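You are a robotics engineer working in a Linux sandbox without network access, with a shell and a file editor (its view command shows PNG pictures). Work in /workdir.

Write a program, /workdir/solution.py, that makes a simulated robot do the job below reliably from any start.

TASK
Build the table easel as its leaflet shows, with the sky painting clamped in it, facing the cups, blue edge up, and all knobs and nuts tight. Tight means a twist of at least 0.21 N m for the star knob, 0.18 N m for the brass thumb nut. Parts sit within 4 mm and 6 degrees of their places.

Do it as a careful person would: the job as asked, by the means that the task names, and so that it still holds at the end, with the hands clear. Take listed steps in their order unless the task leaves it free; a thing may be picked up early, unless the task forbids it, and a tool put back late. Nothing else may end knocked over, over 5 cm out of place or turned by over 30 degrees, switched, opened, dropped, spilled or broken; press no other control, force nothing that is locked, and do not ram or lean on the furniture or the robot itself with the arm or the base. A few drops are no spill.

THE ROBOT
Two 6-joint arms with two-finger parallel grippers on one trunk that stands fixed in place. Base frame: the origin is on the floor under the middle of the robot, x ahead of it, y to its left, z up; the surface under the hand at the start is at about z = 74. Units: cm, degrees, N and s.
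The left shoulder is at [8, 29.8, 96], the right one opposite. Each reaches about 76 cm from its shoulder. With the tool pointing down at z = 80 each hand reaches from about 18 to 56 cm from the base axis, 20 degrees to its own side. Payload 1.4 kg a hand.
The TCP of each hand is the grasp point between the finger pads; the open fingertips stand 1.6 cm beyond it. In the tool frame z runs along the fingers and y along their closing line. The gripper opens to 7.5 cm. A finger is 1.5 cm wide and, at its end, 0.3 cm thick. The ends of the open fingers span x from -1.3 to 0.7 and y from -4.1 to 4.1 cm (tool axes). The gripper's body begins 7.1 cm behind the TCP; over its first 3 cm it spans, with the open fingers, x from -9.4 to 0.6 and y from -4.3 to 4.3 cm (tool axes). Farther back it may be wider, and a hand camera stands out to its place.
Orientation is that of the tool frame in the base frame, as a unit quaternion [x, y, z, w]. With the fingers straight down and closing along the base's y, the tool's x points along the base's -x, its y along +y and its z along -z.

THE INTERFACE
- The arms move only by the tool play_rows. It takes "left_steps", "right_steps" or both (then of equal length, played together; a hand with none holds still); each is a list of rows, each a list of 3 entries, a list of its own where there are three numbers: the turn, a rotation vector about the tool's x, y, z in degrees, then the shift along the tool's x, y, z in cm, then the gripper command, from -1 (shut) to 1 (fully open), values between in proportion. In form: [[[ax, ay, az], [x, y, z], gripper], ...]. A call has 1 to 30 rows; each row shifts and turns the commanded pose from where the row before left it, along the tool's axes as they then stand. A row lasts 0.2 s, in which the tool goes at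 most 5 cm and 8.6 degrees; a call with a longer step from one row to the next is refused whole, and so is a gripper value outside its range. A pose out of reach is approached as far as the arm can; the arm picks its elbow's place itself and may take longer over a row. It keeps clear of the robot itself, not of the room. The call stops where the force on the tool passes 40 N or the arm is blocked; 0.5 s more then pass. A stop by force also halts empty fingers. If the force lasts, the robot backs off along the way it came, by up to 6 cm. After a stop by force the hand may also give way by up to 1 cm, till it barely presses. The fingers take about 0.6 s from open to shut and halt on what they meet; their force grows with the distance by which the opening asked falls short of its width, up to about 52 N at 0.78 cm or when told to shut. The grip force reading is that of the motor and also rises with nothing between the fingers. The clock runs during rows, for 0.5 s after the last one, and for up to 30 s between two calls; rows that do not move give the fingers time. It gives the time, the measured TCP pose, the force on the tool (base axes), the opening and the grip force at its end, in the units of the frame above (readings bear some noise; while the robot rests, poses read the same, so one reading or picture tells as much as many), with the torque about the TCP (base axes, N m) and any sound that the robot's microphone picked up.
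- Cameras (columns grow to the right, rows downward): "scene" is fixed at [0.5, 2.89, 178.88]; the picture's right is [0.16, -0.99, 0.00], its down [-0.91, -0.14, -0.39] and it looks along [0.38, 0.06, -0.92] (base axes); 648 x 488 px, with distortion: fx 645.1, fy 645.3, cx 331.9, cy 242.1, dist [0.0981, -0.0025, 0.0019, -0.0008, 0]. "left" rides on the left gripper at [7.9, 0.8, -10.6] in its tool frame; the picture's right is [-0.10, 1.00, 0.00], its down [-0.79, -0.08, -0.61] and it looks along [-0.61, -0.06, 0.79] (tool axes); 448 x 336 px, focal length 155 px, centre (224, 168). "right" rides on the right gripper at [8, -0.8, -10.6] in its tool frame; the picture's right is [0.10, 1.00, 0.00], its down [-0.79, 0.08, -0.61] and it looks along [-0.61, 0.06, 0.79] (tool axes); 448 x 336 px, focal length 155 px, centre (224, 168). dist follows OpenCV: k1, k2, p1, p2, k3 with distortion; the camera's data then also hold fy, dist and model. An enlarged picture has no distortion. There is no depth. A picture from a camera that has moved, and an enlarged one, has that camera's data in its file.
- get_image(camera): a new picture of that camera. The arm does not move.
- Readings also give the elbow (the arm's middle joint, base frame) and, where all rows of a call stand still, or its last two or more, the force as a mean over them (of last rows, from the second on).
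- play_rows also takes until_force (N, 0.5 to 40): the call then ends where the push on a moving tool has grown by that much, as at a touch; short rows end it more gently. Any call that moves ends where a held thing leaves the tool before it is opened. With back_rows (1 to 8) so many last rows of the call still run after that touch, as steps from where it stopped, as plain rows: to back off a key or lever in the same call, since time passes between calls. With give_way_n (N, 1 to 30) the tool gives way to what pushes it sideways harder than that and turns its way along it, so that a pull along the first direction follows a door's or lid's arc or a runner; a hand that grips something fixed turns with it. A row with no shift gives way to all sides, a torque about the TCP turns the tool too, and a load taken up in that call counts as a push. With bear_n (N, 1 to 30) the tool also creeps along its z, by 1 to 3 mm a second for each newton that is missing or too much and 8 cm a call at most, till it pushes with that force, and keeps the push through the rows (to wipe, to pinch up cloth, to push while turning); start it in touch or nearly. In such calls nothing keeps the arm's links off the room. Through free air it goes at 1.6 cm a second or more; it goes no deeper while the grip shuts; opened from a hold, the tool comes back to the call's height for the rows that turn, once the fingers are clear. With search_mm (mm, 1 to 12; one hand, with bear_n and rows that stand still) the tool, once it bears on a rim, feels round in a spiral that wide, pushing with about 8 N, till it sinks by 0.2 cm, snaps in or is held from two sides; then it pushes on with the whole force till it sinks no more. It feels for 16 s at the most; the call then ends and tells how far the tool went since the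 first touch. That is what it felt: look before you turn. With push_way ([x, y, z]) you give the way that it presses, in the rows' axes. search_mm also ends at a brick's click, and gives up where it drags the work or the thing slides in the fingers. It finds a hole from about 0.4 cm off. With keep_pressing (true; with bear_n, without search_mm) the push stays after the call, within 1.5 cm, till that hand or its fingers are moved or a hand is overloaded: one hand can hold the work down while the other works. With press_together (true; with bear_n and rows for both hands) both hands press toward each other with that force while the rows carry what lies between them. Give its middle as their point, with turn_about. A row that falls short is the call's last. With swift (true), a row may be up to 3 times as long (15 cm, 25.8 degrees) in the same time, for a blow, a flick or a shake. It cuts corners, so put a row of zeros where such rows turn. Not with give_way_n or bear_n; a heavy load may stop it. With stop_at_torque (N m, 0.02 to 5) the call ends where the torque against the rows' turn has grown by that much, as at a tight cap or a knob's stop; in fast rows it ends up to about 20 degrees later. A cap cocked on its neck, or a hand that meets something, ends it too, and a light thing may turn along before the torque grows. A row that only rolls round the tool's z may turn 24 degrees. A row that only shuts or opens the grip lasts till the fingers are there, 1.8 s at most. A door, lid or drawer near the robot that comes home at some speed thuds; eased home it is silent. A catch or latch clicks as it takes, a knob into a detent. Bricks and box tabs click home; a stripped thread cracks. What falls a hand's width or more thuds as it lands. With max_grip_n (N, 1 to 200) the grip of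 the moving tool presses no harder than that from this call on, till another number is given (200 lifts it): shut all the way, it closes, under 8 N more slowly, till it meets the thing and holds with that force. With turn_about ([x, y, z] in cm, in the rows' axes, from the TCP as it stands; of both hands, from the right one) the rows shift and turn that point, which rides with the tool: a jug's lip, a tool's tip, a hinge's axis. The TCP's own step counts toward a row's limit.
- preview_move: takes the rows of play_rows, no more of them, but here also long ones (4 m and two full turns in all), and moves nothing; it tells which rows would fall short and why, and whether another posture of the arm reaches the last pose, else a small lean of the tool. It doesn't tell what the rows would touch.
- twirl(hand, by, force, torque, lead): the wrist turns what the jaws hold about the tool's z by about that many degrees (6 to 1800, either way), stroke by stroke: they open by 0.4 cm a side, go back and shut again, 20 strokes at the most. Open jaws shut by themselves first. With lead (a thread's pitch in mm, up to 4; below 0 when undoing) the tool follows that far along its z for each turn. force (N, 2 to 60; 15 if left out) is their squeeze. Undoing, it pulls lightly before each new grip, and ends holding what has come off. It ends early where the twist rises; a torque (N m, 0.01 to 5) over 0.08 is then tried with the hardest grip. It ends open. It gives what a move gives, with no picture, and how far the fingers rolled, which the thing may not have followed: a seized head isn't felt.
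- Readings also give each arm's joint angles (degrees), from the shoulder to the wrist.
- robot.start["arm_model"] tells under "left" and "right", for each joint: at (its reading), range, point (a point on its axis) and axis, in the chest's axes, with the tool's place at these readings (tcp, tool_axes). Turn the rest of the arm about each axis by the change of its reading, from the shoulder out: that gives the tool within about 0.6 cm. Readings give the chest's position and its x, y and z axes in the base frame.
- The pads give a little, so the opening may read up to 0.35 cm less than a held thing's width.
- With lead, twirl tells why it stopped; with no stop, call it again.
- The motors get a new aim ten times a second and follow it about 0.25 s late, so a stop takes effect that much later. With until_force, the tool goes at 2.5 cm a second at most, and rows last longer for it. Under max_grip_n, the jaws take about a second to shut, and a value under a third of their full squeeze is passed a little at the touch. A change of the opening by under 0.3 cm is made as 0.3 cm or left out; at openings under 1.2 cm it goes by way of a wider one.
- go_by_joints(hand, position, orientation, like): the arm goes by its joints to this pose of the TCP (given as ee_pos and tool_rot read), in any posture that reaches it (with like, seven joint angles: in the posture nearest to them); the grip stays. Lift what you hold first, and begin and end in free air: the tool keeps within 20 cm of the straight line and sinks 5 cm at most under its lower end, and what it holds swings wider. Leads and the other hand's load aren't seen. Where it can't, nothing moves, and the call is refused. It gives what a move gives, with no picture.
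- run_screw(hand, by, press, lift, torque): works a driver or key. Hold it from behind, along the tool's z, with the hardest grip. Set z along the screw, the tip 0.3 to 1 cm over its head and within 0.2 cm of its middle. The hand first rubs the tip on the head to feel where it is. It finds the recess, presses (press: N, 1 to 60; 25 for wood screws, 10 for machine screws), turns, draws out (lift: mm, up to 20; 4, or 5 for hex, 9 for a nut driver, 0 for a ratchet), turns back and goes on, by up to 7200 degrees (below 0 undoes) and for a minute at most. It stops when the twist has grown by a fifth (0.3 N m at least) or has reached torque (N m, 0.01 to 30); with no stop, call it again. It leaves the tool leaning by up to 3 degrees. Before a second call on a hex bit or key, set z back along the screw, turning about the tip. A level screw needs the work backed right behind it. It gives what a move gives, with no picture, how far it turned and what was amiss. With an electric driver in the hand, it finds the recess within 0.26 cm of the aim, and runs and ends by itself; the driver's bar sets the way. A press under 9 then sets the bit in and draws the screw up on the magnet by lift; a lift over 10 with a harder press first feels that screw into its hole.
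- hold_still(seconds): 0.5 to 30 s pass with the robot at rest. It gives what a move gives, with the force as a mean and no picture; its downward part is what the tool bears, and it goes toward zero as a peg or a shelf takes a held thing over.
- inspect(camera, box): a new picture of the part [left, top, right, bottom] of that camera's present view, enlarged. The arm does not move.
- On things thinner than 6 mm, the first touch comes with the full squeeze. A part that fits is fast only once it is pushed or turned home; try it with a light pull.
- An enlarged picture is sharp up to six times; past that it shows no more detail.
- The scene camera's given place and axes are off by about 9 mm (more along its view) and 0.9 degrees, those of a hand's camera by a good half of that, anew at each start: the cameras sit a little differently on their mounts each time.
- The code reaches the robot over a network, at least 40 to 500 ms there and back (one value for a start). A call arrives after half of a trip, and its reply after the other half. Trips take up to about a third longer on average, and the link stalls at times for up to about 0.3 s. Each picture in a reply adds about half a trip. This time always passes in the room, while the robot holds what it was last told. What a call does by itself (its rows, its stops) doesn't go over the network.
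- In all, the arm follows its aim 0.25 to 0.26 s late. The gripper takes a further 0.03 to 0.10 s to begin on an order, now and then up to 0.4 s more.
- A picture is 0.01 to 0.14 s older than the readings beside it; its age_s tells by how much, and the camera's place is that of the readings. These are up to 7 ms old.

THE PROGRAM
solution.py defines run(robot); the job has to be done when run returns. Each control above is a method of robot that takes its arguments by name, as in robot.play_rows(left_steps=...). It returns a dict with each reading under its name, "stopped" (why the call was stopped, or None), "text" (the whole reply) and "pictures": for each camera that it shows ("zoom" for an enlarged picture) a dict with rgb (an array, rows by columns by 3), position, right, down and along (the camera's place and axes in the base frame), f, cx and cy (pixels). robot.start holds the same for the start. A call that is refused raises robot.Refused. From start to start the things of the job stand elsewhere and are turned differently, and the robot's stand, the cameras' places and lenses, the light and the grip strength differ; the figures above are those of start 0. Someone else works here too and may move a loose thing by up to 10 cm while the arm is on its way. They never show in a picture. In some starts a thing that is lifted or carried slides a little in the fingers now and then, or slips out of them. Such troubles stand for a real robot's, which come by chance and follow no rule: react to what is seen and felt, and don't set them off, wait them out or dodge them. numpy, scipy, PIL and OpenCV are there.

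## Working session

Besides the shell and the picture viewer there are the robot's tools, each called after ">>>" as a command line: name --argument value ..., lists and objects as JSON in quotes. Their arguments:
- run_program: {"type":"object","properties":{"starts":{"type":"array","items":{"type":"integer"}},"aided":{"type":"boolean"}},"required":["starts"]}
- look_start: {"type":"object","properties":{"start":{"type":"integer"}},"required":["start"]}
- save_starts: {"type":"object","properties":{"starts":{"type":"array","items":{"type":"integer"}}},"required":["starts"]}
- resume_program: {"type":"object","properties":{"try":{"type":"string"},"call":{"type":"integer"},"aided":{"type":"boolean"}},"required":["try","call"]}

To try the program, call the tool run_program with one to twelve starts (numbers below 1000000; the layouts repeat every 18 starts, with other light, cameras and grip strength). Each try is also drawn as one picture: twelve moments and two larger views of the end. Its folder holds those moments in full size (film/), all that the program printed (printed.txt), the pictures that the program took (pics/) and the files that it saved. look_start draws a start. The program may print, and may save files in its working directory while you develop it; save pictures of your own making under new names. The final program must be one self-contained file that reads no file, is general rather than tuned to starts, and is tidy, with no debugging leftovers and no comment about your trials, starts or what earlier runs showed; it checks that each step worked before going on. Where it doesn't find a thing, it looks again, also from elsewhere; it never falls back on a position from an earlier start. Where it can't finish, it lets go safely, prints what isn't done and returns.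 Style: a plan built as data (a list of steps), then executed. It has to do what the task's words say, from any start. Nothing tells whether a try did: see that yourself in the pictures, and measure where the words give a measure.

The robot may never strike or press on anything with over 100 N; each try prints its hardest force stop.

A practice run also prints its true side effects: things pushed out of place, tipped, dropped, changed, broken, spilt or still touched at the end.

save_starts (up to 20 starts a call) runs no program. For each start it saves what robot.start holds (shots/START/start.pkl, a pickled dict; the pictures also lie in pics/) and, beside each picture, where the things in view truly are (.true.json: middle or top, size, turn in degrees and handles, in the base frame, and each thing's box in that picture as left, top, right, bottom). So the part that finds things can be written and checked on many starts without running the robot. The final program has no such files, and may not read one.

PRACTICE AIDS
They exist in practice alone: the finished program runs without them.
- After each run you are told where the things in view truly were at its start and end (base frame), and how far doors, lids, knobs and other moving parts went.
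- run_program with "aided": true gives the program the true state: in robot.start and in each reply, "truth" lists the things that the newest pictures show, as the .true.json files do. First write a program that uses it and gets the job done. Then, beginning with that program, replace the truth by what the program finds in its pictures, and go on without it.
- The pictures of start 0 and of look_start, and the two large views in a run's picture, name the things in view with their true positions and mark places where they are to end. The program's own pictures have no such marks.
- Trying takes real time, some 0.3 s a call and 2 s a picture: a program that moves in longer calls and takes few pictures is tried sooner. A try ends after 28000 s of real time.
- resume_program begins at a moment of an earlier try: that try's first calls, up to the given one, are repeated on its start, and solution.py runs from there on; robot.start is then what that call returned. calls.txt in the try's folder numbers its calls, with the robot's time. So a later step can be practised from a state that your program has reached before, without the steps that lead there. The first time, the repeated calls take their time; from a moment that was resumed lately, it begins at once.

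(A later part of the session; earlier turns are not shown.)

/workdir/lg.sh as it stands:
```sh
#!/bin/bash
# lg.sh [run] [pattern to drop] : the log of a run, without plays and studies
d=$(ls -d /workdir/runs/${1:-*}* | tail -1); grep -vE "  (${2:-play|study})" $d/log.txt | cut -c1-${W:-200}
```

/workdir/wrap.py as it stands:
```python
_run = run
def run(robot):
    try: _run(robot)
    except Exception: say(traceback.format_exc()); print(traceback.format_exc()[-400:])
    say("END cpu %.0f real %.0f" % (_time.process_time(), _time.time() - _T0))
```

>>> run_program --starts '[75,90,79,83]' --aided true

```text
start 75: the program ran to its end; ended at 920 s after 445 calls; force stops 0; side effects: none; picture: runs/038_start75/film.png
truly, at the start (base frame, cm): easel base middle [43.7, 15.0, 77.5], turned -90.0 degrees; foot beam middle [29.6, 14.6, 75.8], turned 91.0 degrees; easel upright middle [36.9, 31.7, 74.9], turned -95.0 degrees; ledge peg middle [58.3, 33.9, 76.4], turned 149.0 degrees; dipper cup middle [36.8, -21.5, 75.7], turned -90.0 degrees; easel upright middle [39.2, 37.0, 74.9], turned -88.0 degrees; ledge peg middle [59.3, 9.6, 76.4], turned 129.0 degrees; dipper cup middle [43.2, -25.8, 75.7], turned 169.0 degrees; canvas ledge middle [47.9, 44.6, 76.0], turned -5.0 degrees; sky painting middle [54.5, -11.1, 81.3], turned -95.0 degrees; top clamp middle [45.6, -8.3, 75.1], turned -93.0 degrees; head rail middle [27.2, -7.5, 74.6], turned -101.0 degrees; star knob middle [38.3, -12.4, 74.7], turned 127.0 degrees; brass thumb nut middle [34.6, -1.3, 74.7], turned 0.0 degrees; star knob middle [72.3, -5.6, 74.7], turned 130.0 degrees; brass thumb nut middle [72.3, 2.1, 74.7], turned -176.0 degrees
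truly, at the end (base frame, cm): easel base middle [43.8, 15.0, 77.5], turned -90.0 degrees; foot beam middle [47.5, 15.1, 77.8], turned 90.0 degrees; easel upright middle [36.9, 31.7, 74.9], turned -95.0 degrees; ledge peg middle [58.3, 33.9, 76.4], turned 149.0 degrees; dipper cup middle [39.9, 22.0, 76.7], turned -45.0 degrees; easel upright middle [39.2, 37.0, 74.9], turned -88.0 degrees; ledge peg middle [59.3, 9.6, 76.4], turned 129.0 degrees; dipper cup middle [39.8, 8.1, 76.7], turned -177.0 degrees; canvas ledge middle [47.9, 44.6, 76.0], turned -5.0 degrees; sky painting middle [27.1, 8.9, 80.5], turned -121.0 degrees; top clamp middle [45.6, -8.3, 75.1], turned -93.0 degrees; head rail middle [28.2, -7.4, 74.6], turned -101.0 degrees; star knob middle [38.3, -12.4, 74.7], turned 127.0 degrees; brass thumb nut middle [34.6, -1.3, 74.7], turned 0.0 degrees; star knob middle [47.7, -20.9, 74.7], turned 45.0 degrees; brass thumb nut middle [65.6, 3.2, 74.7], turned 180.0 degrees
done

start 90: the program ran to its end; ended at 272 s after 122 calls; force stops 0; side effects: easel cup1 is still touched; picture: runs/038_start90/film.png
truly, at the start (base frame, cm): easel base middle [33.2, 14.8, 77.5], turned -94.0 degrees; foot beam middle [17.6, 14.1, 75.8], turned -91.0 degrees; easel upright middle [28.1, 32.2, 74.9], turned -88.0 degrees; ledge peg middle [22.4, 20.0, 76.4], turned 104.0 degrees; dipper cup middle [17.8, -2.4, 75.7], turned -95.0 degrees; easel upright middle [28.3, 37.6, 74.9], turned -85.0 degrees; ledge peg middle [22.4, 24.3, 76.4], turned -16.0 degrees; dipper cup middle [59.1, -2.0, 75.7], turned 117.0 degrees; canvas ledge middle [29.3, 48.8, 76.0], turned -168.0 degrees; sky painting middle [44.1, -16.2, 81.3], turned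 -86.0 degrees; top clamp middle [32.9, -9.6, 75.1], turned -87.0 degrees; head rail middle [23.8, -7.6, 74.6], turned 86.0 degrees; star knob middle [27.3, -26.1, 74.7], turned 91.0 degrees; brass thumb nut middle [46.3, 35.1, 74.7], turned 81.0 degrees; star knob middle [33.3, -25.3, 74.7], turned 0.0 degrees; brass thumb nut middle [49.8, 8.3, 74.7], turned -87.0 degrees
truly, at the end (base frame, cm): easel base middle [33.2, 14.8, 77.5], turned -94.0 degrees; foot beam middle [36.8, 14.5, 77.8], turned -94.0 degrees; easel upright middle [28.1, 32.2, 74.9], turned -88.0 degrees; ledge peg middle [23.2, 22.3, 74.7], turned -70.0 degrees; dipper cup middle [17.8, -2.4, 75.7], turned -95.0 degrees; easel upright middle [28.3, 37.6, 74.9], turned -85.0 degrees; ledge peg middle [23.9, 30.2, 74.7], turned -89.0 degrees; dipper cup middle [29.3, 21.4, 78.8], turned -155.0 degrees; canvas ledge middle [29.3, 48.8, 76.0], turned -168.0 degrees; sky painting middle [44.1, -16.2, 81.3], turned -86.0 degrees; top clamp middle [32.9, -9.6, 75.1], turned -87.0 degrees; head rail middle [23.8, -7.6, 74.6], turned 86.0 degrees; star knob middle [27.3, -26.1, 74.7], turned 91.0 degrees; brass thumb nut middle [46.3, 35.1, 74.7], turned 81.0 degrees; star knob middle [33.3, -25.3, 74.7], turned 0.0 degrees; brass thumb nut middle [49.8, 8.3, 74.7], turned -87.0 degrees
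Not done: ('mount', 'left cup') the left hand falls short

start 79: the program ran to its end; ended at 583 s after 189 calls; force stops 0; side effects: none; picture: runs/038_start79/film.png
truly, at the start (base frame, cm): easel base middle [30.4, 21.2, 77.5], turned -87.0 degrees; foot beam middle [17.4, 21.0, 75.8], turned -91.0 degrees; easel upright middle [32.1, 37.8, 74.9], turned -86.0 degrees; ledge peg middle [47.6, 7.1, 76.4], turned 139.0 degrees; dipper cup middle [20.0, -16.2, 75.7], turned -152.0 degrees; easel upright middle [30.3, 42.9, 74.9], turned -89.0 degrees; ledge peg middle [50.9, 11.1, 76.4], turned 45.0 degrees; dipper cup middle [32.9, -20.3, 75.7], turned -25.0 degrees; canvas ledge middle [27.9, 51.8, 76.0], turned 18.0 degrees; sky painting middle [43.8, -5.5, 81.3], turned -91.0 degrees; top clamp middle [33.9, -2.5, 75.1], turned -86.0 degrees; head rail middle [17.8, -3.4, 74.6], turned -98.0 degrees; star knob middle [24.1, -0.8, 74.7], turned 79.0 degrees; brass thumb nut middle [50.6, 37.7, 74.7], turned 54.0 degrees; star knob middle [25.4, -9.0, 74.7], turned -179.0 degrees; brass thumb nut middle [50.8, -6.6, 74.7], turned 33.0 degrees
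truly, at the end (base frame, cm): easel base middle [30.4, 21.2, 77.5], turned -87.0 degrees; foot beam middle [34.0, 21.5, 77.8], turned -87.0 degrees; easel upright middle [32.1, 37.8, 74.9], turned -86.0 degrees; ledge peg middle [47.6, 7.1, 76.4], turned 139.0 degrees; dipper cup middle [20.0, -16.2, 75.7], turned -152.0 degrees; easel upright middle [30.3, 42.9, 74.9], turned -89.0 degrees; ledge peg middle [50.9, 11.1, 76.4], turned 45.0 degrees; dipper cup middle [32.9, -20.3, 75.7], turned -25.0 degrees; canvas ledge middle [27.9, 51.8, 76.0], turned 18.0 degrees; sky painting middle [47.1, -14.7, 80.5], turned -166.0 degrees; top clamp middle [33.9, -2.5, 75.1], turned -86.0 degrees; head rail middle [22.0, -3.3, 74.6], turned -101.0 degrees; star knob middle [25.3, -1.0, 74.7], turned 75.0 degrees; brass thumb nut middle [50.6, 37.7, 74.7], turned 54.0 degrees; star knob middle [25.4, -9.0, 74.7], turned -179.0 degrees; brass thumb nut middle [50.8, -6.6, 74.7], turned 33.0 degrees
Not done: ('gather',) the rail is nowhere to be seen

start 83: the program ran to its end; ended at 410 s after 168 calls; force stops 0; side effects: none; picture: runs/038_start83/film.png
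truly, at the start (base frame, cm): easel base middle [30.1, 7.1, 77.5], turned -88.0 degrees; foot beam middle [18.1, 13.3, 75.8], turned -88.0 degrees; easel upright middle [30.6, 28.0, 74.9], turned -90.0 degrees; ledge peg middle [44.3, 10.9, 76.4], turned 152.0 degrees; dipper cup middle [29.1, -30.4, 75.7], turned 78.0 degrees; easel upright middle [34.3, 35.2, 74.9], turned -90.0 degrees; ledge peg middle [53.9, 12.8, 76.4], turned -56.0 degrees; dipper cup middle [18.8, -25.9, 75.7], turned 119.0 degrees; canvas ledge middle [29.7, 43.3, 76.0], turned -167.0 degrees; sky painting middle [47.9, -16.6, 81.3], turned -75.0 degrees; top clamp middle [35.9, -17.3, 75.1], turned -81.0 degrees; head rail middle [18.4, -11.8, 74.6], turned -96.0 degrees; star knob middle [50.8, 2.1, 74.7], turned 147.0 degrees; brass thumb nut middle [54.0, 22.1, 74.7], turned 130.0 degrees; star knob middle [42.1, 4.4, 74.7], turned -112.0 degrees; brass thumb nut middle [23.9, -13.7, 74.7], turned -141.0 degrees
truly, at the end (base frame, cm): easel base middle [30.1, 7.1, 77.5], turned -88.0 degrees; foot beam middle [33.7, 7.1, 77.8], turned -88.0 degrees; easel upright middle [30.6, 28.2, 74.9], turned -91.0 degrees; ledge peg middle [44.3, 10.9, 76.4], turned 152.0 degrees; dipper cup middle [29.1, -30.4, 75.7], turned 78.0 degrees; easel upright middle [34.3, 35.2, 74.9], turned -90.0 degrees; ledge peg middle [53.9, 12.8, 76.4], turned -56.0 degrees; dipper cup middle [18.8, -25.9, 75.7], turned 119.0 degrees; canvas ledge middle [29.7, 43.3, 76.0], turned -167.0 degrees; sky painting middle [47.9, -16.6, 81.3], turned -75.0 degrees; top clamp middle [54.8, -32.8, 75.1], turned -180.0 degrees; head rail middle [18.4, -11.8, 74.6], turned -96.0 degrees; star knob middle [50.8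, 2.1, 74.7], turned 147.0 degrees; brass thumb nut middle [54.0, 22.1, 74.7], turned 130.0 degrees; star knob middle [42.1, 4.4, 74.7], turned -112.0 degrees; brass thumb nut middle [36.9, -12.0, 74.7], turned -127.0 degrees
Not done: ('gather',) no hand can get at the rail
```

```bash
cd /workdir && F='find |align|seen|down|entry|hole'; for s in 90 79 83 75; do echo == $s; W=170 ./lg.sh 038_start$s | grep -vE "$F" | awk '!/again/ || n++%4==0' | head -34; done
```

```text
== 90
   0 #0 STEP 0 survey  cpu 0 real 0
  59 #22 STEP 1 mount foot beam cpu 74 real 185
  59 #22 choose beam 11.2 left 4
  94 #24 watch 1.23 [11.14  8.22 92.81] [-157.2   65.1   27.7] [  2.27 -22.25  21.47]
 132 #41 lifted [-0.04  0.25 -0.4 ] [ 0.8  0.9 -0.5]
 161 #63 seated foot beam [ 0.14 -0.04 -0.14] [-0.3 -0.1  0. ] 0.8727272727272727 [([33.2, 14.8, 77.5], -94.0, 0), ([36.8, 14.5, 77.8], -94.0, 0)]
 161 #63 STEP 2 gather  cpu 81 real 282
 161 #63 STEP 3 mount left cup cpu 90 real 291
 161 #63 choose cup 1.2 right 1
 187 #69 seek cup 0.07604562737642585 0.07604562737642585
 187 #69 TROUBLE mount the cup is not where it was
 198 #77 again cup 1.02 [55.6  2.  74. ] [0. 0. 0.] [58.71 -3.05 74.  ] [0. 0. 0.]
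 198 #77 choose cup 1.1 left 0
 234 #93 lifted [-0.06  0.   -0.17] [ 0.4  0.1 -0. ]
 240 #94 watch 1.61 [29.75  3.9  88.72] [ -40.3 -150.3   -8.9] [ -3.27 -16.48  26.05]
 262 #113 TROUBLE mount row 1 steps farther than a row can; nothing moved
 262 #113 choose cup 1.3 left 0
 272 #121 TROUBLE mount the left hand falls short
 272 #121 END cpu 103 real 394
== 79
   0 #0 STEP 0 survey  cpu 0 real 0
  86 #28 STEP 1 mount foot beam cpu 83 real 204
  86 #28 choose beam 8.2 left 8
 123 #30 watch 1.47 [19.17 -5.53 91.36] [ -40.3 -150.3   -8.9] [ -2.86 -16.41  26.14]
 160 #46 lifted [ 0.02  0.06 -0.2 ] [-0.2 -0.3 -0.5]
 212 #77 seated foot beam [-0.13 -0.05 -0.12] [-0.2  0.3  0. ] 0.9178082191780822 [([30.4, 21.2, 77.5], -87.0, 0), ([34.0, 21.5, 77.8], -87.0, 0)]
 212 #77 STEP 2 gather  cpu 89 real 320
 212 #77 shift painting right 6 [ 48. -15.  74.] [  -0.   -0. -165.]
 283 #91 TROUBLE gather the painting is not where it was
 289 #98 again painting 1.16 [44.4 -6.  74. ] [ -0.   -0.  -91.3] [44.64 -5.94 74.01] [ -0.1   0.2 -91. ]
 289 #98 shift painting right 6 [ 48. -15.  74.] [  -0.   -0. -165.]
 351 #109 TROUBLE gather the painting is not where it was
 357 #116 shift painting right 6 [ 48. -15.  74.] [  -0.   -0. -165.]
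 413 #126 lifted [ 0.11 -0.29  0.18] [-0.6 -0.6  0.5]
 431 #135 touch rail right [17.7  -3.15 75.94] [  91.2 -118.9  -43.3] [[0.0, 0.0, 0.0], [5.0, 0.0, 0.0]]
 481 #155 again rail 0.56 [46.5  -6.05 74.  ] [ 0.   0.  88.9] [22.96 -3.58 74.  ] [ 0.   0.  81.4]
 509 #164 again rail 0.53 [46.55 -3.72 74.  ] [ 0.   0.  88.9] [22.96 -3.58 74.  ] [ 0.   0.  81.4]
 542 #177 again rail 0.57 [41.73 -8.3  74.  ] [ 0.   0.  89.2] [22.96 -3.58 74.  ] [ 0.   0.  81.4]
 571 #186 again rail 0.57 [41.73 -8.3  74.  ] [ 0.   0.  89.2] [22.96 -3.58 74.  ] [ 0.   0.  81.4]
 583 #189 END cpu 222 real 618
== 83
   0 #0 STEP 0 survey  cpu 0 real 0
  80 #30 STEP 1 mount foot beam cpu 78 real 197
  80 #30 choose beam 6.5 left 4
 116 #32 watch 1.27 [10.72  7.86 93.01] [-157.2   65.1   27.7] [  1.89 -22.15  21.6 ]
 136 #44 TROUBLE mount the left hand falls short
 136 #44 choose beam 9.1 left 5
 150 #51 watch 1.29 [10.81  7.8  93.07] [-157.2   65.1   27.7] [  1.89 -22.16  21.6 ]
 158 #56 TROUBLE mount the beam is not where it was
 172 #65 again beam 0.59 [33.2 31.6 74. ] [0.  0.  1.9] [17.51 13.28 74.  ] [ 0.   0.  91.7]
 181 #67 choose beam 7.4 left 5
 186 #69 watch 1.45 [26.76  6.26 99.14] [-61.7 148.9  10.9] [  1.2  -26.02  27.67]
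 222 #86 lifted [-0.01  0.33 -0.47] [ 0.4  0.5 -0. ]
 235 #96 watch 0.77 [25.99 -2.95 91.42] [-157.2   65.1   27.7] [  1.54 -17.87  17.42]
 269 #119 seated foot beam [ 0.08 -0.08 -0.  ] [ 0.  -0.1  0.1] 0.9201388888888888 [([30.1, 7.1, 77.5], -88.0, 0), ([33.7, 7.1, 77.8], -88.0, 0)]
 269 #119 STEP 2 gather  cpu 92 real 377
 269 #119 shift clamp right 16 [ 54. -33.  74.] [  0.   0. 180.]
 314 #129 lifted [-0.06 -0.   -0.04] [-0.1  0.3  0. ]
 333 #137 shift nut left 0 [ 36. -12.  74.] [  0.   0. -60.]
 392 #155 lifted [ 0.19 -0.    0.18] [-0.  -0.9 -0. ]
 410 #168 TROUBLE gather no hand can get at the rail
 410 #168 TROUBLE gather no hand can get at the rail
 410 #168 TROUBLE gather no hand can get at the rail
 410 #168 END cpu 154 real 507
== 75
   0 #0 STEP 0 survey  cpu 0 real 0
  74 #30 STEP 1 mount foot beam cpu 66 real 182
  74 #30 choose beam 1.0 left 0
 111 #33 seek beam 0.08968609865470852 0.8706293706293706
 111 #33 TROUBLE mount the beam is not where it was
 118 #40 again beam 1.11 [27.2 13.2 74. ] [ 0.   0.  92.2] [27.13 13.15 74.  ] [ 0.   0.  92.6]
 118 #40 choose beam 0.9 left 0
 142 #50 lifted [0.03 0.   0.02] [-0.1 -0.1  0. ]
 177 #74 seated foot beam [-0.05 -0.03  0.01] [-0.2  0.2  0. ] 0.8909090909090909 [([43.8, 15.0, 77.5], -90.0, 0), ([47.5, 15.1, 77.8], 90.0, 0)]
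 177 #74 STEP 2 gather  cpu 74 real 274
 177 #74 sweep knob left 15 [70.46  0.48 74.3 ] [  0.   0. -40.] [-3.5 -4.1  0. ]
 204 #85 lifted [0.07 0.   0.06] [-0.  -0.5  0. ]
 279 #125 again knob 0.7 [69.1  -8.97 74.  ] [ 0.  0. -0.] [69.37 -8.91 74.  ] [0. 0. 0.]
 303 #134 again knob 0.69 [69.1  -8.99 74.  ] [ 0.  0. -0.] [69.37 -8.91 74.  ] [0. 0. 0.]
 321 #147 again knob 0.71 [69.11 -8.98 74.  ] [ 0.  0. -0.] [69.37 -8.91 74.  ] [0. 0. 0.]
 321 #147 shift painting right 8 [27.  9. 74.] [  -0.   -0. -120.]
 359 #160 lifted [-0.21  0.01  0.07] [0.1 0.4 0.2]
 378 #168 sweep knob right 3 [ 67.72 -14.95  74.3 ] [ 0.  0. 45.] [-3.8  3.8  0. ]
 405 #181 lifted [ 0.09 -0.01 -0.01] [-0.1 -0.4  0.1]
 474 #214 again knob 0.73 [65.65 -5.55 74.  ] [0. 0. 0.] [65.78 -5.67 74.  ] [ 0.  0. -0.]
 497 #223 again knob 0.73 [65.64 -5.56 74.  ] [0. 0. 0.] [65.78 -5.67 74.  ] [ 0.  0. -0.]
 516 #236 again knob 0.7 [65.64 -5.56 74.  ] [ 0.  0. -0.] [65.78 -5.67 74.  ] [ 0.  0. -0.]
 516 #236 shift knob right 3 [ 48. -21.  74.] [  0.   0. -30.]
 559 #249 lifted [0.25 0.01 0.18] [ 0.2 -0.1  0. ]
 577 #259 sweep nut right 15 [66.86  4.33 74.3 ] [ 0.  0. 10.] [ 1.3 -7.3  0. ]
 605 #271 lifted [ 0.12 -0.02  0.07] [-0.1 -0.4 -0. ]
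 668 #304 sweep nut right 15 [71.56 -9.71 74.3 ] [ 0.  0. 45.] [-8.1  8.1  0. ]
 692 #314 lifted [ 0.12 -0.01  0.13] [-0.  -0.3 -0. ]
 746 #345 STEP 3 mount left cup cpu 145 real 692
 746 #345 choose cup 1.1 left 1
 787 #363 lifted [-0.18  0.02  0.15] [ 0.2 -0.4  0. ]
 795 #365 watch 1.06 [33.88  2.54 95.21] [-157.2   65.1   27.7] [  2.72 -27.26  26.33]
 846 #403 seated left cup [0.08 0.04 0.11] [0.3 0.1 0. ] 0.8134920634920635 [([43.8, 15.0, 77.5], -90.0, 0), ([39.9, 22.0, 76.7], -45.0, 0)]
 846 #403 STEP 4 mount right cup cpu 151 real 753
```

```bash
cd /workdir && sed -n '1,/^class Clutter/p' src/g_find.py; W=260 ./lg.sh 038_start90 XX | sed -n '/#94 watch/,$p' | grep -v study | cut -c1-250 | head -32
```

```text
# ---------------------------------------------------------------- finding things in pictures

# Tints are the logarithms of red / green, blue / green and green, less those of the mat: the usual ones and their spread.
MAT = [((0, 0, 0), (0.035, 0.05, 0.8))]
PALE_WOOD = [((0.28, -0.12, 0.05), (0.07, 0.1, 0.35))]
DARK_WOOD = [((0.32, -0.06, -0.5), (0.1, 0.1, 0.4))]
BRASS = [((0.3, -0.65, -0.3), (0.12, 0.25, 0.5)), ((0.12, -0.1, 0.35), (0.06, 0.2, 0.15))]
BLACK = [((0.11, 0.11, -0.75), (0.06, 0.07, 0.4))]
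STEEL = [((0.105, 0.1, -0.1), (0.04, 0.05, 0.8))]
WHITE = [((0.12, 0.11, 0.25), (0.05, 0.07, 0.3)), ((0.14, 0.09, 0.5), (0.08, 0.1, 0.2))]
Face = collections.namedtuple("Face", "tint height length width holes")
FACES = {"base": Face(PALE_WOOD, BOARD, 25, 14.5, [(x, STUD_Y, BOARD + 0.4) for x in both(STUD_X)]),
         "beam": Face(DARK_WOOD, BEAM, 24, 4, []),
         "ledge": Face(PALE_WOOD, LEDGE, 21, 5.6, [(x, LEDGE_Y + 0.3, LEDGE) for x in both(POST_X)]),
         "clamp": Face(DARK_WOOD, 2.3, 15, 5.8, [(x, CLAMP_Y + 0.3, 2.3) for x in both(POST_X)]),
         "upright": Face(PALE_WOOD, 1.8, 1.8, 23.6, [(0, -0.9, CROSS_HOLE)]),
         "rail": Face(PALE_WOOD, 1.2, 13.6, 2.4, []),
         "painting": Face(WHITE, 13.8, 18, 1.8, []),
         "cup": Face(STEEL, 3.0, 4.2, 4.2, []),
         "knob": Face(BLACK, 1.4, 3, 3, []),
         "nut": Face(BRASS, 1.4, 2.6, 2.6, []),
         "peg": Face(STEEL, 4.7, 1.3, 1.3, [])}
REST = {kind: np.eye(4) for kind in FACES} | {"upright": shift(0, -11.8, 0.9) @ turn(X, -90)}
HOLDER = 0.8
CELL = 0.4
AREA = np.stack(np.meshgrid(np.arange(10, 80, CELL), np.arange(-50, 62, CELL), indexing="ij"), -1)


def likeness(tints, usual):
    return np.max([np.exp(-0.5 * np.square((tints - np.float32(mean)) / np.float32(spread)).sum(-1)) for mean, spread in usual], 0)


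class Sight(View):
    """A view that is kept for later, with its camera and the robot fixed as they stood."""

    def __init__(self, view, robot):
        self.__dict__.update(view.__dict__, camera=Body("camera", None, view.camera.T), charts={})
        self.robot = [body if body.shape is STAND else Body("robot", body.shape, body.T) for body in robot
                      if body.kind != "lens" or body.parent is not view.camera.parent]
        self.blind = self.cover(self.robot)
        levels = np.log(cv2.GaussianBlur(self.rgb, (0, 0), 0.8).astype(np.float32) + 6)
        self.tints = np.dstack([levels[..., 0] - levels[..., 1], levels[..., 2] - levels[..., 1], levels[..., 1]])
        green = self.tints[::3, ::3][(self.tints[::3, ::3] * (1, 1, -1) < (-0.05, -0.01, -4.3)).all(-1)]
        self.tints -= np.median(green, 0) if len(green) > 200 else np.float32((-0.12, -0.1, 5.2))
        self.mat = likeness(self.tints, MAT)

    def cover(self, bodies):
        """The pixels in which these bodies hide the table, and a rim round them."""
        U = np.stack(np.meshgrid(*(np.arange(2, n, 4) for n in self.size)), -1)
        hidden = self.hidden(self.ground(U, TABLE).reshape(-1, 3), bodies).reshape(U.shape[:2])
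        return cv2.resize(cv2.dilate(hidden.astype(np.uint8), np.ones((3, 3))), tuple(self.size), interpolation=cv2.INTER_NEAREST) > 0

    def sample(self, image, P):
        """What an image of this view has at the points, and how sharply it shows them: not at all where it doesn't."""
        Q = apply(inv(self.camera.T), P)
        U = self.project(Q)
        u, v = np.moveaxis(np.clip(U + 0.5, 0, self.size - 1).astype(int), -1, 0)
        sharp = np.minimum(self.f[0] * Q[..., 2] / (Q * Q).sum(-1), 4.5) ** 2
        return image[v, u], sharp * (self.inside(U, 1) & (Q[..., 2] > 2) & ~self.blind[v, u])


def mean_over(sights, images, P, unseen):
    total, weight = unseen, 1.0
    for sight, image in zip(sights, images):
        values, sharp = sight.sample(image, P)
        total, weight = total + values * sharp, weight + sharp
    return total / weight


def level(z, grid=AREA):
    return np.dstack([grid, np.full(grid.shape[:2], TABLE + z)])


def candidates(kind, sights, others):
    """Poses on the table at which a patch of the right size and tint lies, the likeliest first, with their scores."""
    face = FACES[kind]
    chart = mean_over(sights, [likeness(sight.tints, face.tint) for sight in sights], level(face.height), 0.25)
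    if others:
        taken = distances(level(1.0).reshape(-1, 3), others) < 0.2
        chart[taken.reshape(chart.shape)] = 0.0
    mats = [sight.mat for sight in sights]
    chart *= 1 - mean_over(sights, mats, level(face.height), 0.2)
    if face.length == face.width:
        chart -= np.maximum(*(cv2.morphologyEx(chart, cv2.MORPH_OPEN, np.ones(strip)) for strip in ((1, 25), (25, 1))))
    bare = mean_over(sights, mats, level(0), 0.2).astype(np.float32)
    n = math.ceil(math.hypot(face.length, face.width) / 2 / CELL) + 8
    offsets = np.stack(np.meshgrid(*[np.arange(-n, n + 1) * CELL] * 2, indexing="ij"), -1)
    yaws = [0] if face.length == face.width else range(0, 180, 3)
    scores = []
    for yaw in yaws:
        off = np.abs(offsets @ turn(Z, yaw)[:2, :2])
        out = np.linalg.norm(off, axis=2) - face.width / 2 if len(yaws) == 1 else (off - (face.length / 2, face.width / 2)).max(2)
        inner, rim = np.clip(0.5 - out / CELL, 0, 1), np.clip(1.5 - np.abs(out - 0.8) / CELL, 0, 1)
        round_about = (np.abs(out - 1.8) < 1.2).astype(float)
        contrast = cv2.filter2D(chart.astype(np.float32), -1, inner / inner.sum() - 0.8 * rim / rim.sum())
        scores.append(contrast * np.minimum(1, cv2.filter2D(bare, -1, round_about / round_about.sum()) / 0.35))
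    best, way = np.max(scores, 0), np.argmax(scores, 0)
    peaks = np.argwhere((best == cv2.dilate(best, np.ones((7, 7)))) & (best > 0.1))
    peaks = sorted(map(tuple, peaks), key=lambda peak: -best[peak])
    return [(best[peak], on_table(*AREA[peak], yaws[way[peak]])) for peak in peaks]


def blueness(sights, T):
    """How much bluer a painting at T is in front near its top than near its foot."""
    P = apply(T, [(x, -0.9, z) for z in (11.5, 3.5) for x in (-6, -3, 0, 3, 6)])
    facing = [sight for sight in sights if apply(inv(T), sight.camera.T[:3, 3])[1] < -4]
    blue = mean_over(facing, [sight.tints[..., 1] for sight in facing], P, np.zeros(len(P)))
    return float(np.median(blue[:5]) - np.median(blue[5:]))


def try_at(body, riders, T, sights, others, rng):
    """Fit the body, with what rides on it, to the sights that show it best, beginning at T. Returns its support."""
    body.local = T
    P = apply(T, body.shape.cloud(3.0))
    best = sorted(((sight.sample(sight.blind, P)[1].mean(), k) for k, sight in enumerate(sights)), reverse=True)[:5]
    shown = [sights[k] for sharp, k in best if sharp > 0.2]
    wide = np.clip(np.ptp(body.shape.corners, axis=0).max() / 12, 0.4, 1.2)
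    alone = len({tuple(sight.camera.T[:3, 3]) for sight in sights}) == 1
    fit(shown, [body] + riders, {body: play((2 * alone, 2 * alone, 2), (wide, wide, alone))}, others + riders, rng=rng)
    each = np.array([(0, 0)] + [sight.support(part, others + riders + [body]) for sight in shown for part in [body] + riders])
    rest = shift(z=body.perch) @ REST[body.kind]
    found = body.local @ inv(rest)
    body.local = on_table(*(T @ inv(rest) if alone else found)[:2, 3], heading(found)) @ rest
    return each[:, 0] @ each[:, 1] / (each[:, 1].sum() + 10)


def find(body, riders, sights, others, rng, near=None):
    """Search the sights for the body and leave it at its likeliest place. Returns how good a find that is."""
    found = candidates(body.kind, sights, others)
    found = [(score, T) for score, T in found if near is None or gap_between(near, T)[0] < 26][:20]
    best, face = (0.0, body.local), FACES[body.kind]
    for score, T in found:
        if 0.85 + score / 3 < best[0]:
            break
        for yaw in (0, 180) if face.holes or body.kind == "painting" else (0,):
            merit = try_at(body, riders, T @ turn(Z, yaw) @ shift(z=body.perch) @ REST[body.kind], sights, others, rng) + score / 3
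            if face.holes and not riders:
                tints = [sight.sample(sight.tints, apply(body.T, face.holes)) for sight in sights]
                merit -= 0.15 * sum(likeness(tint, face.tint) @ sharp for tint, sharp in tints) / (1 + sum(sharp.sum() for _, sharp in tints))
            if body.kind == "painting":
                merit += np.clip(blueness(sights, body.T), -0.3, 0.3) - 0.3
            if clearance(apply(body.T, body.shape.cloud(1.0)), others, floor=0) < -0.4:
                merit = 0.0
            note("try", body.kind, round(float(score), 2), round(float(merit), 2), fmt(body.T))
            best = max(best, (merit, body.local), key=lambda item: item[0])
    body.local = best[1]
    return best[0]


def opened(mask, size):
    """The mask without what is narrower than the size."""
    return binary_opening(mask, np.ones((size, size)))


class Clutter:
 240 #94 watch 1.61 [29.75  3.9  88.72] [ -40.3 -150.3   -8.9] [ -3.27 -16.48  26.05]
 246 #95   play r 30  [30.38  4.96 89.11] F [-0.3, -1.2, 0.5] M [0.01, -0.03, 0.01] gap 5.81 
 247 #96   play r 1  [29.51  5.66 88.77] F [1.5, 0.5, 0.6] M [-0.04, -0.03, 0.01] gap 5.81 
 247 #100 seen 2.82 [-0.43  0.51  2.82] [0.2 1.1 0.1] [33.26 14.25 74.  ] [ -0.   -0.  -94.9]
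 252 #101   play l 10  [30.21 22.99 80.74] F [1.3, -1.4, -0.4] M [-0.01, -0.02, 0.0] gap 4.28 
 254 #102   play l 10  [30.08 23.12 80.46] F [0.5, -0.8, -0.2] M [-0.02, -0.02, 0.0] gap 4.28 
 254 #105 seen 2.24 [0.07 0.04 2.24] [-0.  -0.1 -0.1] [33.28 14.25 74.  ] [ -0.   -0.  -94.9]
 254 #105 align [-0.08  0.04 -0.  ] [ 0.1 -0.1  0.1]
 258 #106   play l 10  [30.13 23.05 79.6 ] F [-1.0, 1.4, 0.4] M [0.04, 0.0, 0.02] gap 4.28 
 258 #109 seen 1.36 [ 0.08 -0.03  1.36] [ 0.  -0.1  0.2] [33.28 14.26 74.  ] [ -0.   -0.  -94.9]
 258 #109 align [-0.07 -0.03  0.03] [-0.1 -0.1 -0.1]
 262 #110   play l 12  [30.24 23.29 78.52] F [-1.5, 1.1, 3.1] M [0.01, -0.01, 0.0] gap 4.28 
 262 #110 entry [0. 0.] 0.19999999999999996 0.2675107695434348 [ 0.39 -0.01  0.27] [-0.2 -1.   0.3]
 262 #113 seen 0.34 [-0.15 -0.07  0.34] [-0.3  8.8  0.5] [33.3  14.28 74.  ] [ -0.   -0.  -94.8]
 262 #113 TROUBLE mount row 1 steps farther than a row can; nothing moved
 262 #113 choose cup 1.3 left 0
 266 #114   play l 4  [29.91 22.81 79.56] F [-2.0, 1.7, 1.5] M [-0.06, 0.0, -0.02] gap 4.28 left hand out of reach, approached as far as the arm can: row 3 (row 3: the arm would meet the other arm; short by 0.5 cm and 2.0 degrees)
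 266 #117 seen 1.26 [-0.52  0.11  1.26] [ 0.4  4.5 -0.1] [33.28 14.29 74.  ] [ -0.   -0.  -94.8]
 268 #118   play l 10  [29.99 22.76 79.64] F [0.3, -1.4, -1.3] M [0.02, -0.04, 0.04] gap 4.28 left hand out of reach, approached as far as the arm can: row 3 (row 3: the arm would meet the other arm; short by 0.6 cm and 1.0 degrees)
 269 #119   play l 13  [30.02 22.73 79.68] F [1.1, -1.3, -0.8] M [0.02, 0.0, 0.01] gap 4.28 left hand out of reach, approached as far as the arm can: row 2 (row 2: the arm would meet the other arm; short by 0.3 cm and 2.0 degrees)
 270 #120   play l 10  [30.02 22.73 79.68] F [0.7, -1.7, -0.8] M [0.0, 0.01, 0.01] gap 4.28 left hand out of reach, approached as far as the arm can: row 1 (row 1: the arm would meet the other arm; short by 0.7 cm and 3.0 degrees)
 272 #121   play l 4  [29.93 22.63 80.36] F [0.1, -0.3, -1.4] M [0.03, -0.03, -0.01] gap 4.28 
 272 #121 TROUBLE mount the left hand falls short
 272 #121 END cpu 103 real 394
```

```bash
cd /workdir && W=330 ./lg.sh 038_start90 XX | sed -n '/STEP 1/,/seen/p' | sed -E 's/(base|ledge|clamp|upright|rail|painting|cup|knob|nut|robot) [0-9.]+\/[0-9]+ ?//g' | cut -c1-170; W=250 ./lg.sh 038_start79 XX | sed -n '/#77 shift/,/#98 again/p' | cut -c1-250 | head -14
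```

```text
  59 #22 STEP 1 mount foot beam cpu 74 real 185
  59 #22 choose beam 11.2 left 4
  90 #23   play l 1  [  6.8   60.82 106.91] F [0.0, 0.8, -0.1] M [0.02, -0.03, -0.01] gap 7.51 
  94 #24   play l 19  [19.04 22.81 83.44] F [-2.2, 0.8, 1.0] M [0.06, -0.01, -0.03] gap 7.51 
  94 #24 watch 1.23 [11.14  8.22 92.81] [-157.2   65.1   27.7] [  2.27 -22.25  21.47]
 101 #25   play r 30  [23.28  6.05 95.16] F [1.5, 3.5, 2.1] M [-0.06, 0.0, 0.0] gap 7.51 
 102 #26   play r 5  [10.24 10.29 93.38] F [1.3, 3.9, 0.3] M [-0.03, 0.06, -0.02] gap 7.51 
 102 #27   study 57 peg 0.36/14 beam 0.86/147 peg 0.78/36 
 102 #29   study 58 peg 0.70/50 beam 0.84/290 peg 0.60/89 
 108 #30   play l 15  [18.57 23.85 80.3 ] F [-0.1, 0.4, 0.9] M [0.0, 0.01, -0.03] gap 7.51 
 108 #32   study 59 peg 0.63/19 beam 0.88/209 peg 0.61/75 
 108 #32 align [-0.11  0.09 -0.03] [ 0.1  0.  -0.3]
 112 #33   play l 14  [17.79 23.25 79.1 ] F [3.1, 1.1, 10.9] M [-0.44, -0.26, 0.08] gap 7.51 
 115 #34   play l 13  [17.83 23.27 79.09] F [3.7, 1.2, 12.1] M [-0.76, -0.33, 0.21] gap 7.51 
 118 #35   play l 10  [17.88 23.48 79.1 ] F [4.9, -2.2, 14.9] M [-0.76, -0.42, 0.14] gap 7.51 
 119 #36   play l 1 {'max_grip_n': 200} [17.78 23.78 79.17] F [3.0, 3.8, 21.5] M [-1.43, -0.69, 0.49] gap 6.02 
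 122 #37   play l 8  [20.07 24.01 79.39] F [-2.4, 0.2, 4.2] M [-0.86, -0.05, -0.11] gap 6.05 
 124 #38   play l 7  [20.55 24.81 83.31] F [0.1, -0.5, -3.8] M [0.14, -0.01, -0.01] gap 6.05 
 124 #39   study 60 beam 0.88/200 
 131 #40   play r 30  [ 19.33 -61.23 106.78] F [2.0, -2.4, 1.2] M [-0.04, -0.03, 0.02] gap 7.51 
 132 #41   play r 5  [  6.02 -62.54 108.71] F [0.1, -2.6, 2.2] M [0.0, -0.03, 0.01] gap 7.51 
 132 #41 lifted [-0.04  0.25 -0.4 ] [ 0.8  0.9 -0.5]
 136 #42   play l 14  [37.51 23.84 87.14] F [-0.8, 0.4, 0.2] M [0.21, 0.04, 0.01] gap 6.05 
 136 #44   study 61 beam 0.92/646 peg 0.03/29
 136 #44 seen 5.51 [ 0.02 -0.14  5.51] [-1.   0.6 -0.2] [33.09 14.2  74.  ] [ -0.   -0.  -94.8]
 212 #77 shift painting right 6 [ 48. -15.  74.] [  -0.   -0. -165.]
 248 #78   play l 28  [  6.37  58.59 107.3 ] F [0.3, -2.3, -3.2] M [-0.06, 0.0, 0.03] gap 7.35 
 249 #79   play r 1  [  6.05 -60.42 107.19] F [-0.4, 0.0, -0.2] M [-0.02, -0.01, 0.0] gap 3.42 
 256 #80   play r 28  [44.02 -5.92 92.01] F [-5.1, -2.6, -2.0] M [0.0, -0.01, -0.04] gap 3.42 
 256 #81   study 90 base 0.87/119 ledge 0.73/15 clamp 0.94/175 upright 0.62/24 upright 0.86/42 rail 0.93/147 painting 0.77/192 knob 0.89/54 beam 0.90/30 knob 0.91/35 nut 0.80/40 peg 0.70/23 peg 0.77/22 robot 0.82/49 robot 1.00/50
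 260 #82   play r 14  [44.09 -5.69 89.41] F [-2.2, -1.9, -0.5] M [0.02, -0.01, -0.02] gap 3.42 
 263 #83   play r 10  [43.74 -5.9  89.62] F [2.8, 0.9, -0.3] M [0.01, 0.04, 0.03] gap 3.42 
 263 #84   study 91 base 0.86/112 ledge 0.76/17 clamp 0.96/180 upright 0.55/20 upright 0.76/37 rail 0.91/147 painting 0.92/208 knob 0.91/56 beam 0.95/20 knob 0.80/35 nut 0.81/42 peg 0.82/22 peg 0.83/23 robot 0.96/49 robot 0.98/50
 263 #84 align [ 0.2   0.11 -0.08] [-0.3  0.   0.2]
 266 #85   play r 10  [43.79 -5.88 89.52] F [2.6, 1.2, 0.5] M [-0.03, 0.0, -0.03] gap 3.42 
 269 #86   play r 10  [43.85 -5.55 89.74] F [1.3, 0.5, 1.9] M [-0.05, 0.03, -0.01] gap 3.42 
 272 #87   play r 10  [43.87 -5.75 89.57] F [1.6, 0.6, 0.3] M [-0.01, 0.02, 0.02] gap 3.42 
 276 #88   play r 15  [43.9  -5.51 87.49] F [2.0, 1.1, 1.0] M [0.03, -0.03, 0.02] gap 3.42 
 279 #89   play r 10  [43.91 -5.78 87.47] F [-0.8, 0.0, 0.8] M [0.02, 0.02, 0.05] gap 3.42 
```

```bash
cd /workdir && W=250 ./lg.sh 038_start79 XX | sed -n '/#89 /,/#92 /p;/#107 /,/#109 TROUBLE/p' | cut -c1-220; W=330 ./lg.sh 038_start83 XX | sed -n '/#32 watch/,/#56 TROUBLE/p' | sed -E 's/(base|ledge|clamp|upright|rail|painting|cup|knob|nut|peg) [0-9.]+\/[0-9]+ ?//g; s/left hand out of reach, approached as far as the arm can//' | cut -c1-200
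```

```text
 279 #89   play r 10  [43.91 -5.78 87.47] F [-0.8, 0.0, 0.8] M [0.02, 0.02, 0.05] gap 3.42 
 280 #90   play r 1 {'max_grip_n': 30} [43.86 -5.81 87.41] F [1.0, 0.3, 2.1] M [-0.05, 0.01, 0.0] gap 1.77 
 283 #91   play r 7  [43.89 -5.75 91.61] F [-2.3, -1.5, -1.4] M [-0.01, -0.01, -0.02] gap 0.1 stopped in row 7 (right hand): the held thing left the tool; the commanded pose is now the measured one
 283 #91 TROUBLE gather the painting is not where it was
 289 #92   play r 28  [  6.6  -60.44 107.42] F [-0.3, -2.7, 2.4] M [-0.02, -0.04, 0.0] gap 0.1 
 346 #107   play r 10  [43.76 -5.51 86.77] F [-2.5, -2.4, 0.6] M [0.02, -0.02, -0.01] gap 3.4 
 348 #108   play r 1 {'max_grip_n': 30} [43.72 -5.56 86.66] F [-2.5, -1.7, -0.3] M [0.05, 0.0, -0.01] gap 1.77 
 351 #109   play r 7  [43.67 -5.67 90.84] F [-1.2, 0.4, -1.0] M [0.01, 0.0, -0.02] gap 0.0 stopped in row 7 (right hand): the held thing left the tool; the commanded pose is now the measured one
 351 #109 TROUBLE gather the painting is not where it was
 116 #32 watch 1.27 [10.72  7.86 93.01] [-157.2   65.1   27.7] [  1.89 -22.15  21.6 ]
 123 #33   play r 30  [21.26  6.05 94.68] F [1.2, 1.6, 2.2] M [-0.04, 0.01, -0.05] gap 7.49 
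 124 #34   play r 4  [11.53  9.17 93.17] F [1.3, 5.0, 1.9] M [-0.06, -0.01, 0.03] gap 7.49 
 124 #35   study 87 beam 0.99/157 robot 1.00/52 robot 0.98/52
 124 #37   study 88 beam 0.98/326 robot 0.73/71 robot 0.99/82
 129 #38   play l 15  [18.3  21.28 79.92] F [-1.2, 0.3, 0.4] M [-0.02, 0.01, -0.01] gap 7.49 
 131 #39   play l 10  [18.25 21.34 79.73] F [1.2, -0.5, -0.8] M [-0.03, -0.01, -0.01] gap 7.49 
 131 #41   study 89 beam 0.99/247 robot 0.61/36 robot 1.00/41
 131 #41 align [-0.08 -0.02 -0.05] [ 0.3 -0.2 -0.1]
 134 #42   play l 14  [17.44 21.03 78.48] F [3.0, -0.1, 11.0] M [-0.29, -0.11, 0.0] gap 7.49 : row 6 (row 6: the arm would meet the robot's body; short by 0.4 cm and 1.0 degrees)
 134 #43   play l 10  [17.39 21.08 78.46] F [2.1, 0.5, 16.3] M [-0.51, -0.2, 0.03] gap 7.49 : row 2 (row 2: the arm would meet the robot's body; short by 0.4 cm and 1.0 degrees)
 136 #44   play l 10  [17.18 21.18 78.45] F [4.0, 0.6, 18.1] M [-0.67, -0.2, 0.07] gap 7.49 : row 2 (row 2: the arm would meet the robot's body; short by 0.5 cm and 1.0 degrees)
 136 #44 TROUBLE mount the left hand falls short
 136 #44 choose beam 9.1 left 5
 137 #45   play l 5  [17.48 22.18 79.02] F [0.7, -0.6, -2.2] M [-0.08, 0.0, -0.04] gap 7.49 : row 3 (row 3: the arm would meet the robot's body; short by 0.4 cm and 0.0 degrees)
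 138 #46   play l 5  [17.6  22.43 78.55] F [1.4, -0.5, 28.9] M [-0.9, -0.3, 0.05] gap 7.49 
 140 #47   play l 5  [18.12 23.09 79.15] F [-1.3, 0.4, 0.3] M [-0.08, 0.0, -0.02] gap 7.49 
 147 #48   play r 30  [ 15.58 -60.84 106.72] F [2.2, -2.9, 2.1] M [-0.06, -0.05, 0.03] gap 7.49 
 148 #49   play r 4  [  6.18 -61.29 108.03] F [0.6, -3.4, 2.2] M [-0.01, -0.04, 0.02] gap 7.49 
 149 #50   play l 1  [18.18 23.24 79.16] F [-1.5, -1.0, 0.8] M [-0.07, -0.04, 0.0] gap 7.49 
 150 #51   play l 4  [19.13 21.68 82.58] F [-0.9, -0.3, -2.0] M [0.07, -0.04, 0.01] gap 7.49 
 150 #51 watch 1.29 [10.81  7.8  93.07] [-157.2   65.1   27.7] [  1.89 -22.16  21.6 ]
 157 #52   play r 30  [21.26  5.95 94.98] F [-1.6, -4.5, -1.5] M [0.03, -0.03, -0.04] gap 7.49 
 158 #53   play r 4  [11.64  9.14 93.67] F [0.9, 3.0, 0.0] M [-0.07, -0.03, -0.06] gap 7.49 
 158 #54   study 90 beam 0.57/153 robot 0.87/52 robot 0.96/52
 158 #56   study 91 beam 0.72/357 robot 0.81/70 robot 0.97/86
 158 #56 TROUBLE mount the beam is not where it was
```

```bash
cd /workdir && ls && wc -l src/*.py && cp -r src bak/src_1300 && cat mk.sh && cat sub.py
```

```text
__pycache__
all21.sh
allfake.sh
bak
bench1.py
bench2.py
dbg.py
dev.py
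dimfit.py
dims.py
e1.py
e2.py
e3.py
e4.py
e5.py
e6.py
e7.py
e8.py
ed1.py
ed2.py
ed3.py
ed4.py
ent.py
exp1.py
exp2.py
exp3.py
exp4.py
exp5.py
exp6.py
exp7.py
exp8.py
exp9.py
exp_collect.py
exp_fing.py
exp_plat.py
exp_shape.py
exp_zoom.py
fake.py
lg.sh
mk.sh
mont.py
pics
replay.py
runs
shots
solution.py
src
start0
sub.py
surv.py
t1.py
t10.py
t11.py
t12.py
t13.py
t14.py
t15.py
t16.py
t17.py
t18.py
t19.py
t2.py
t20.py
t21.py
t22.py
t23.py
t24.py
t25.py
t26.py
t27.py
t28.py
t29.py
t3.py
t30.py
t31.py
t32.py
t33.py
t34.py
t35.py
t36.py
t4.py
t5.py
t6.py
t7.py
t8.py
t9.py
tmp
top.py
tr.py
wrap.py
   160 src/a_geom.py
   142 src/b_shape.py
    86 src/c_parts.py
   228 src/d_view.py
   170 src/e_arm.py
    76 src/f_plan.py
   183 src/g_find.py
   268 src/h_shop.py
   132 src/i_scout.py
   160 src/j_grasp.py
   301 src/k_carry.py
   391 src/l_build.py
    51 src/z_run.py
  2348 total
#!/bin/bash
cd /workdir; { cat src/[a-y]_*.py dbg.py src/z_run.py; echo; echo "$1"; cat wrap.py; } > solution.py; python -m py_compile solution.py
def sub(f,a,b):
    import glob
    p=glob.glob('/workdir/src/'+f+'*')[0]; s=open(p).read(); assert s.count(a)==1,(f,a,s.count(a)); open(p,'w').write(s.replace(a,b))
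def cut(f,a,b,new):
    """replace from the start of a up to (not including) b"""
    import glob
    p=glob.glob('/workdir/src/'+f+'*')[0]; s=open(p).read(); assert s.count(a)==1,(f,a,s.count(a)); i=s.index(a); j=s.index(b,i+1) if b else len(s); open(p,'w').write(s[:i]+new+s[j:])
```

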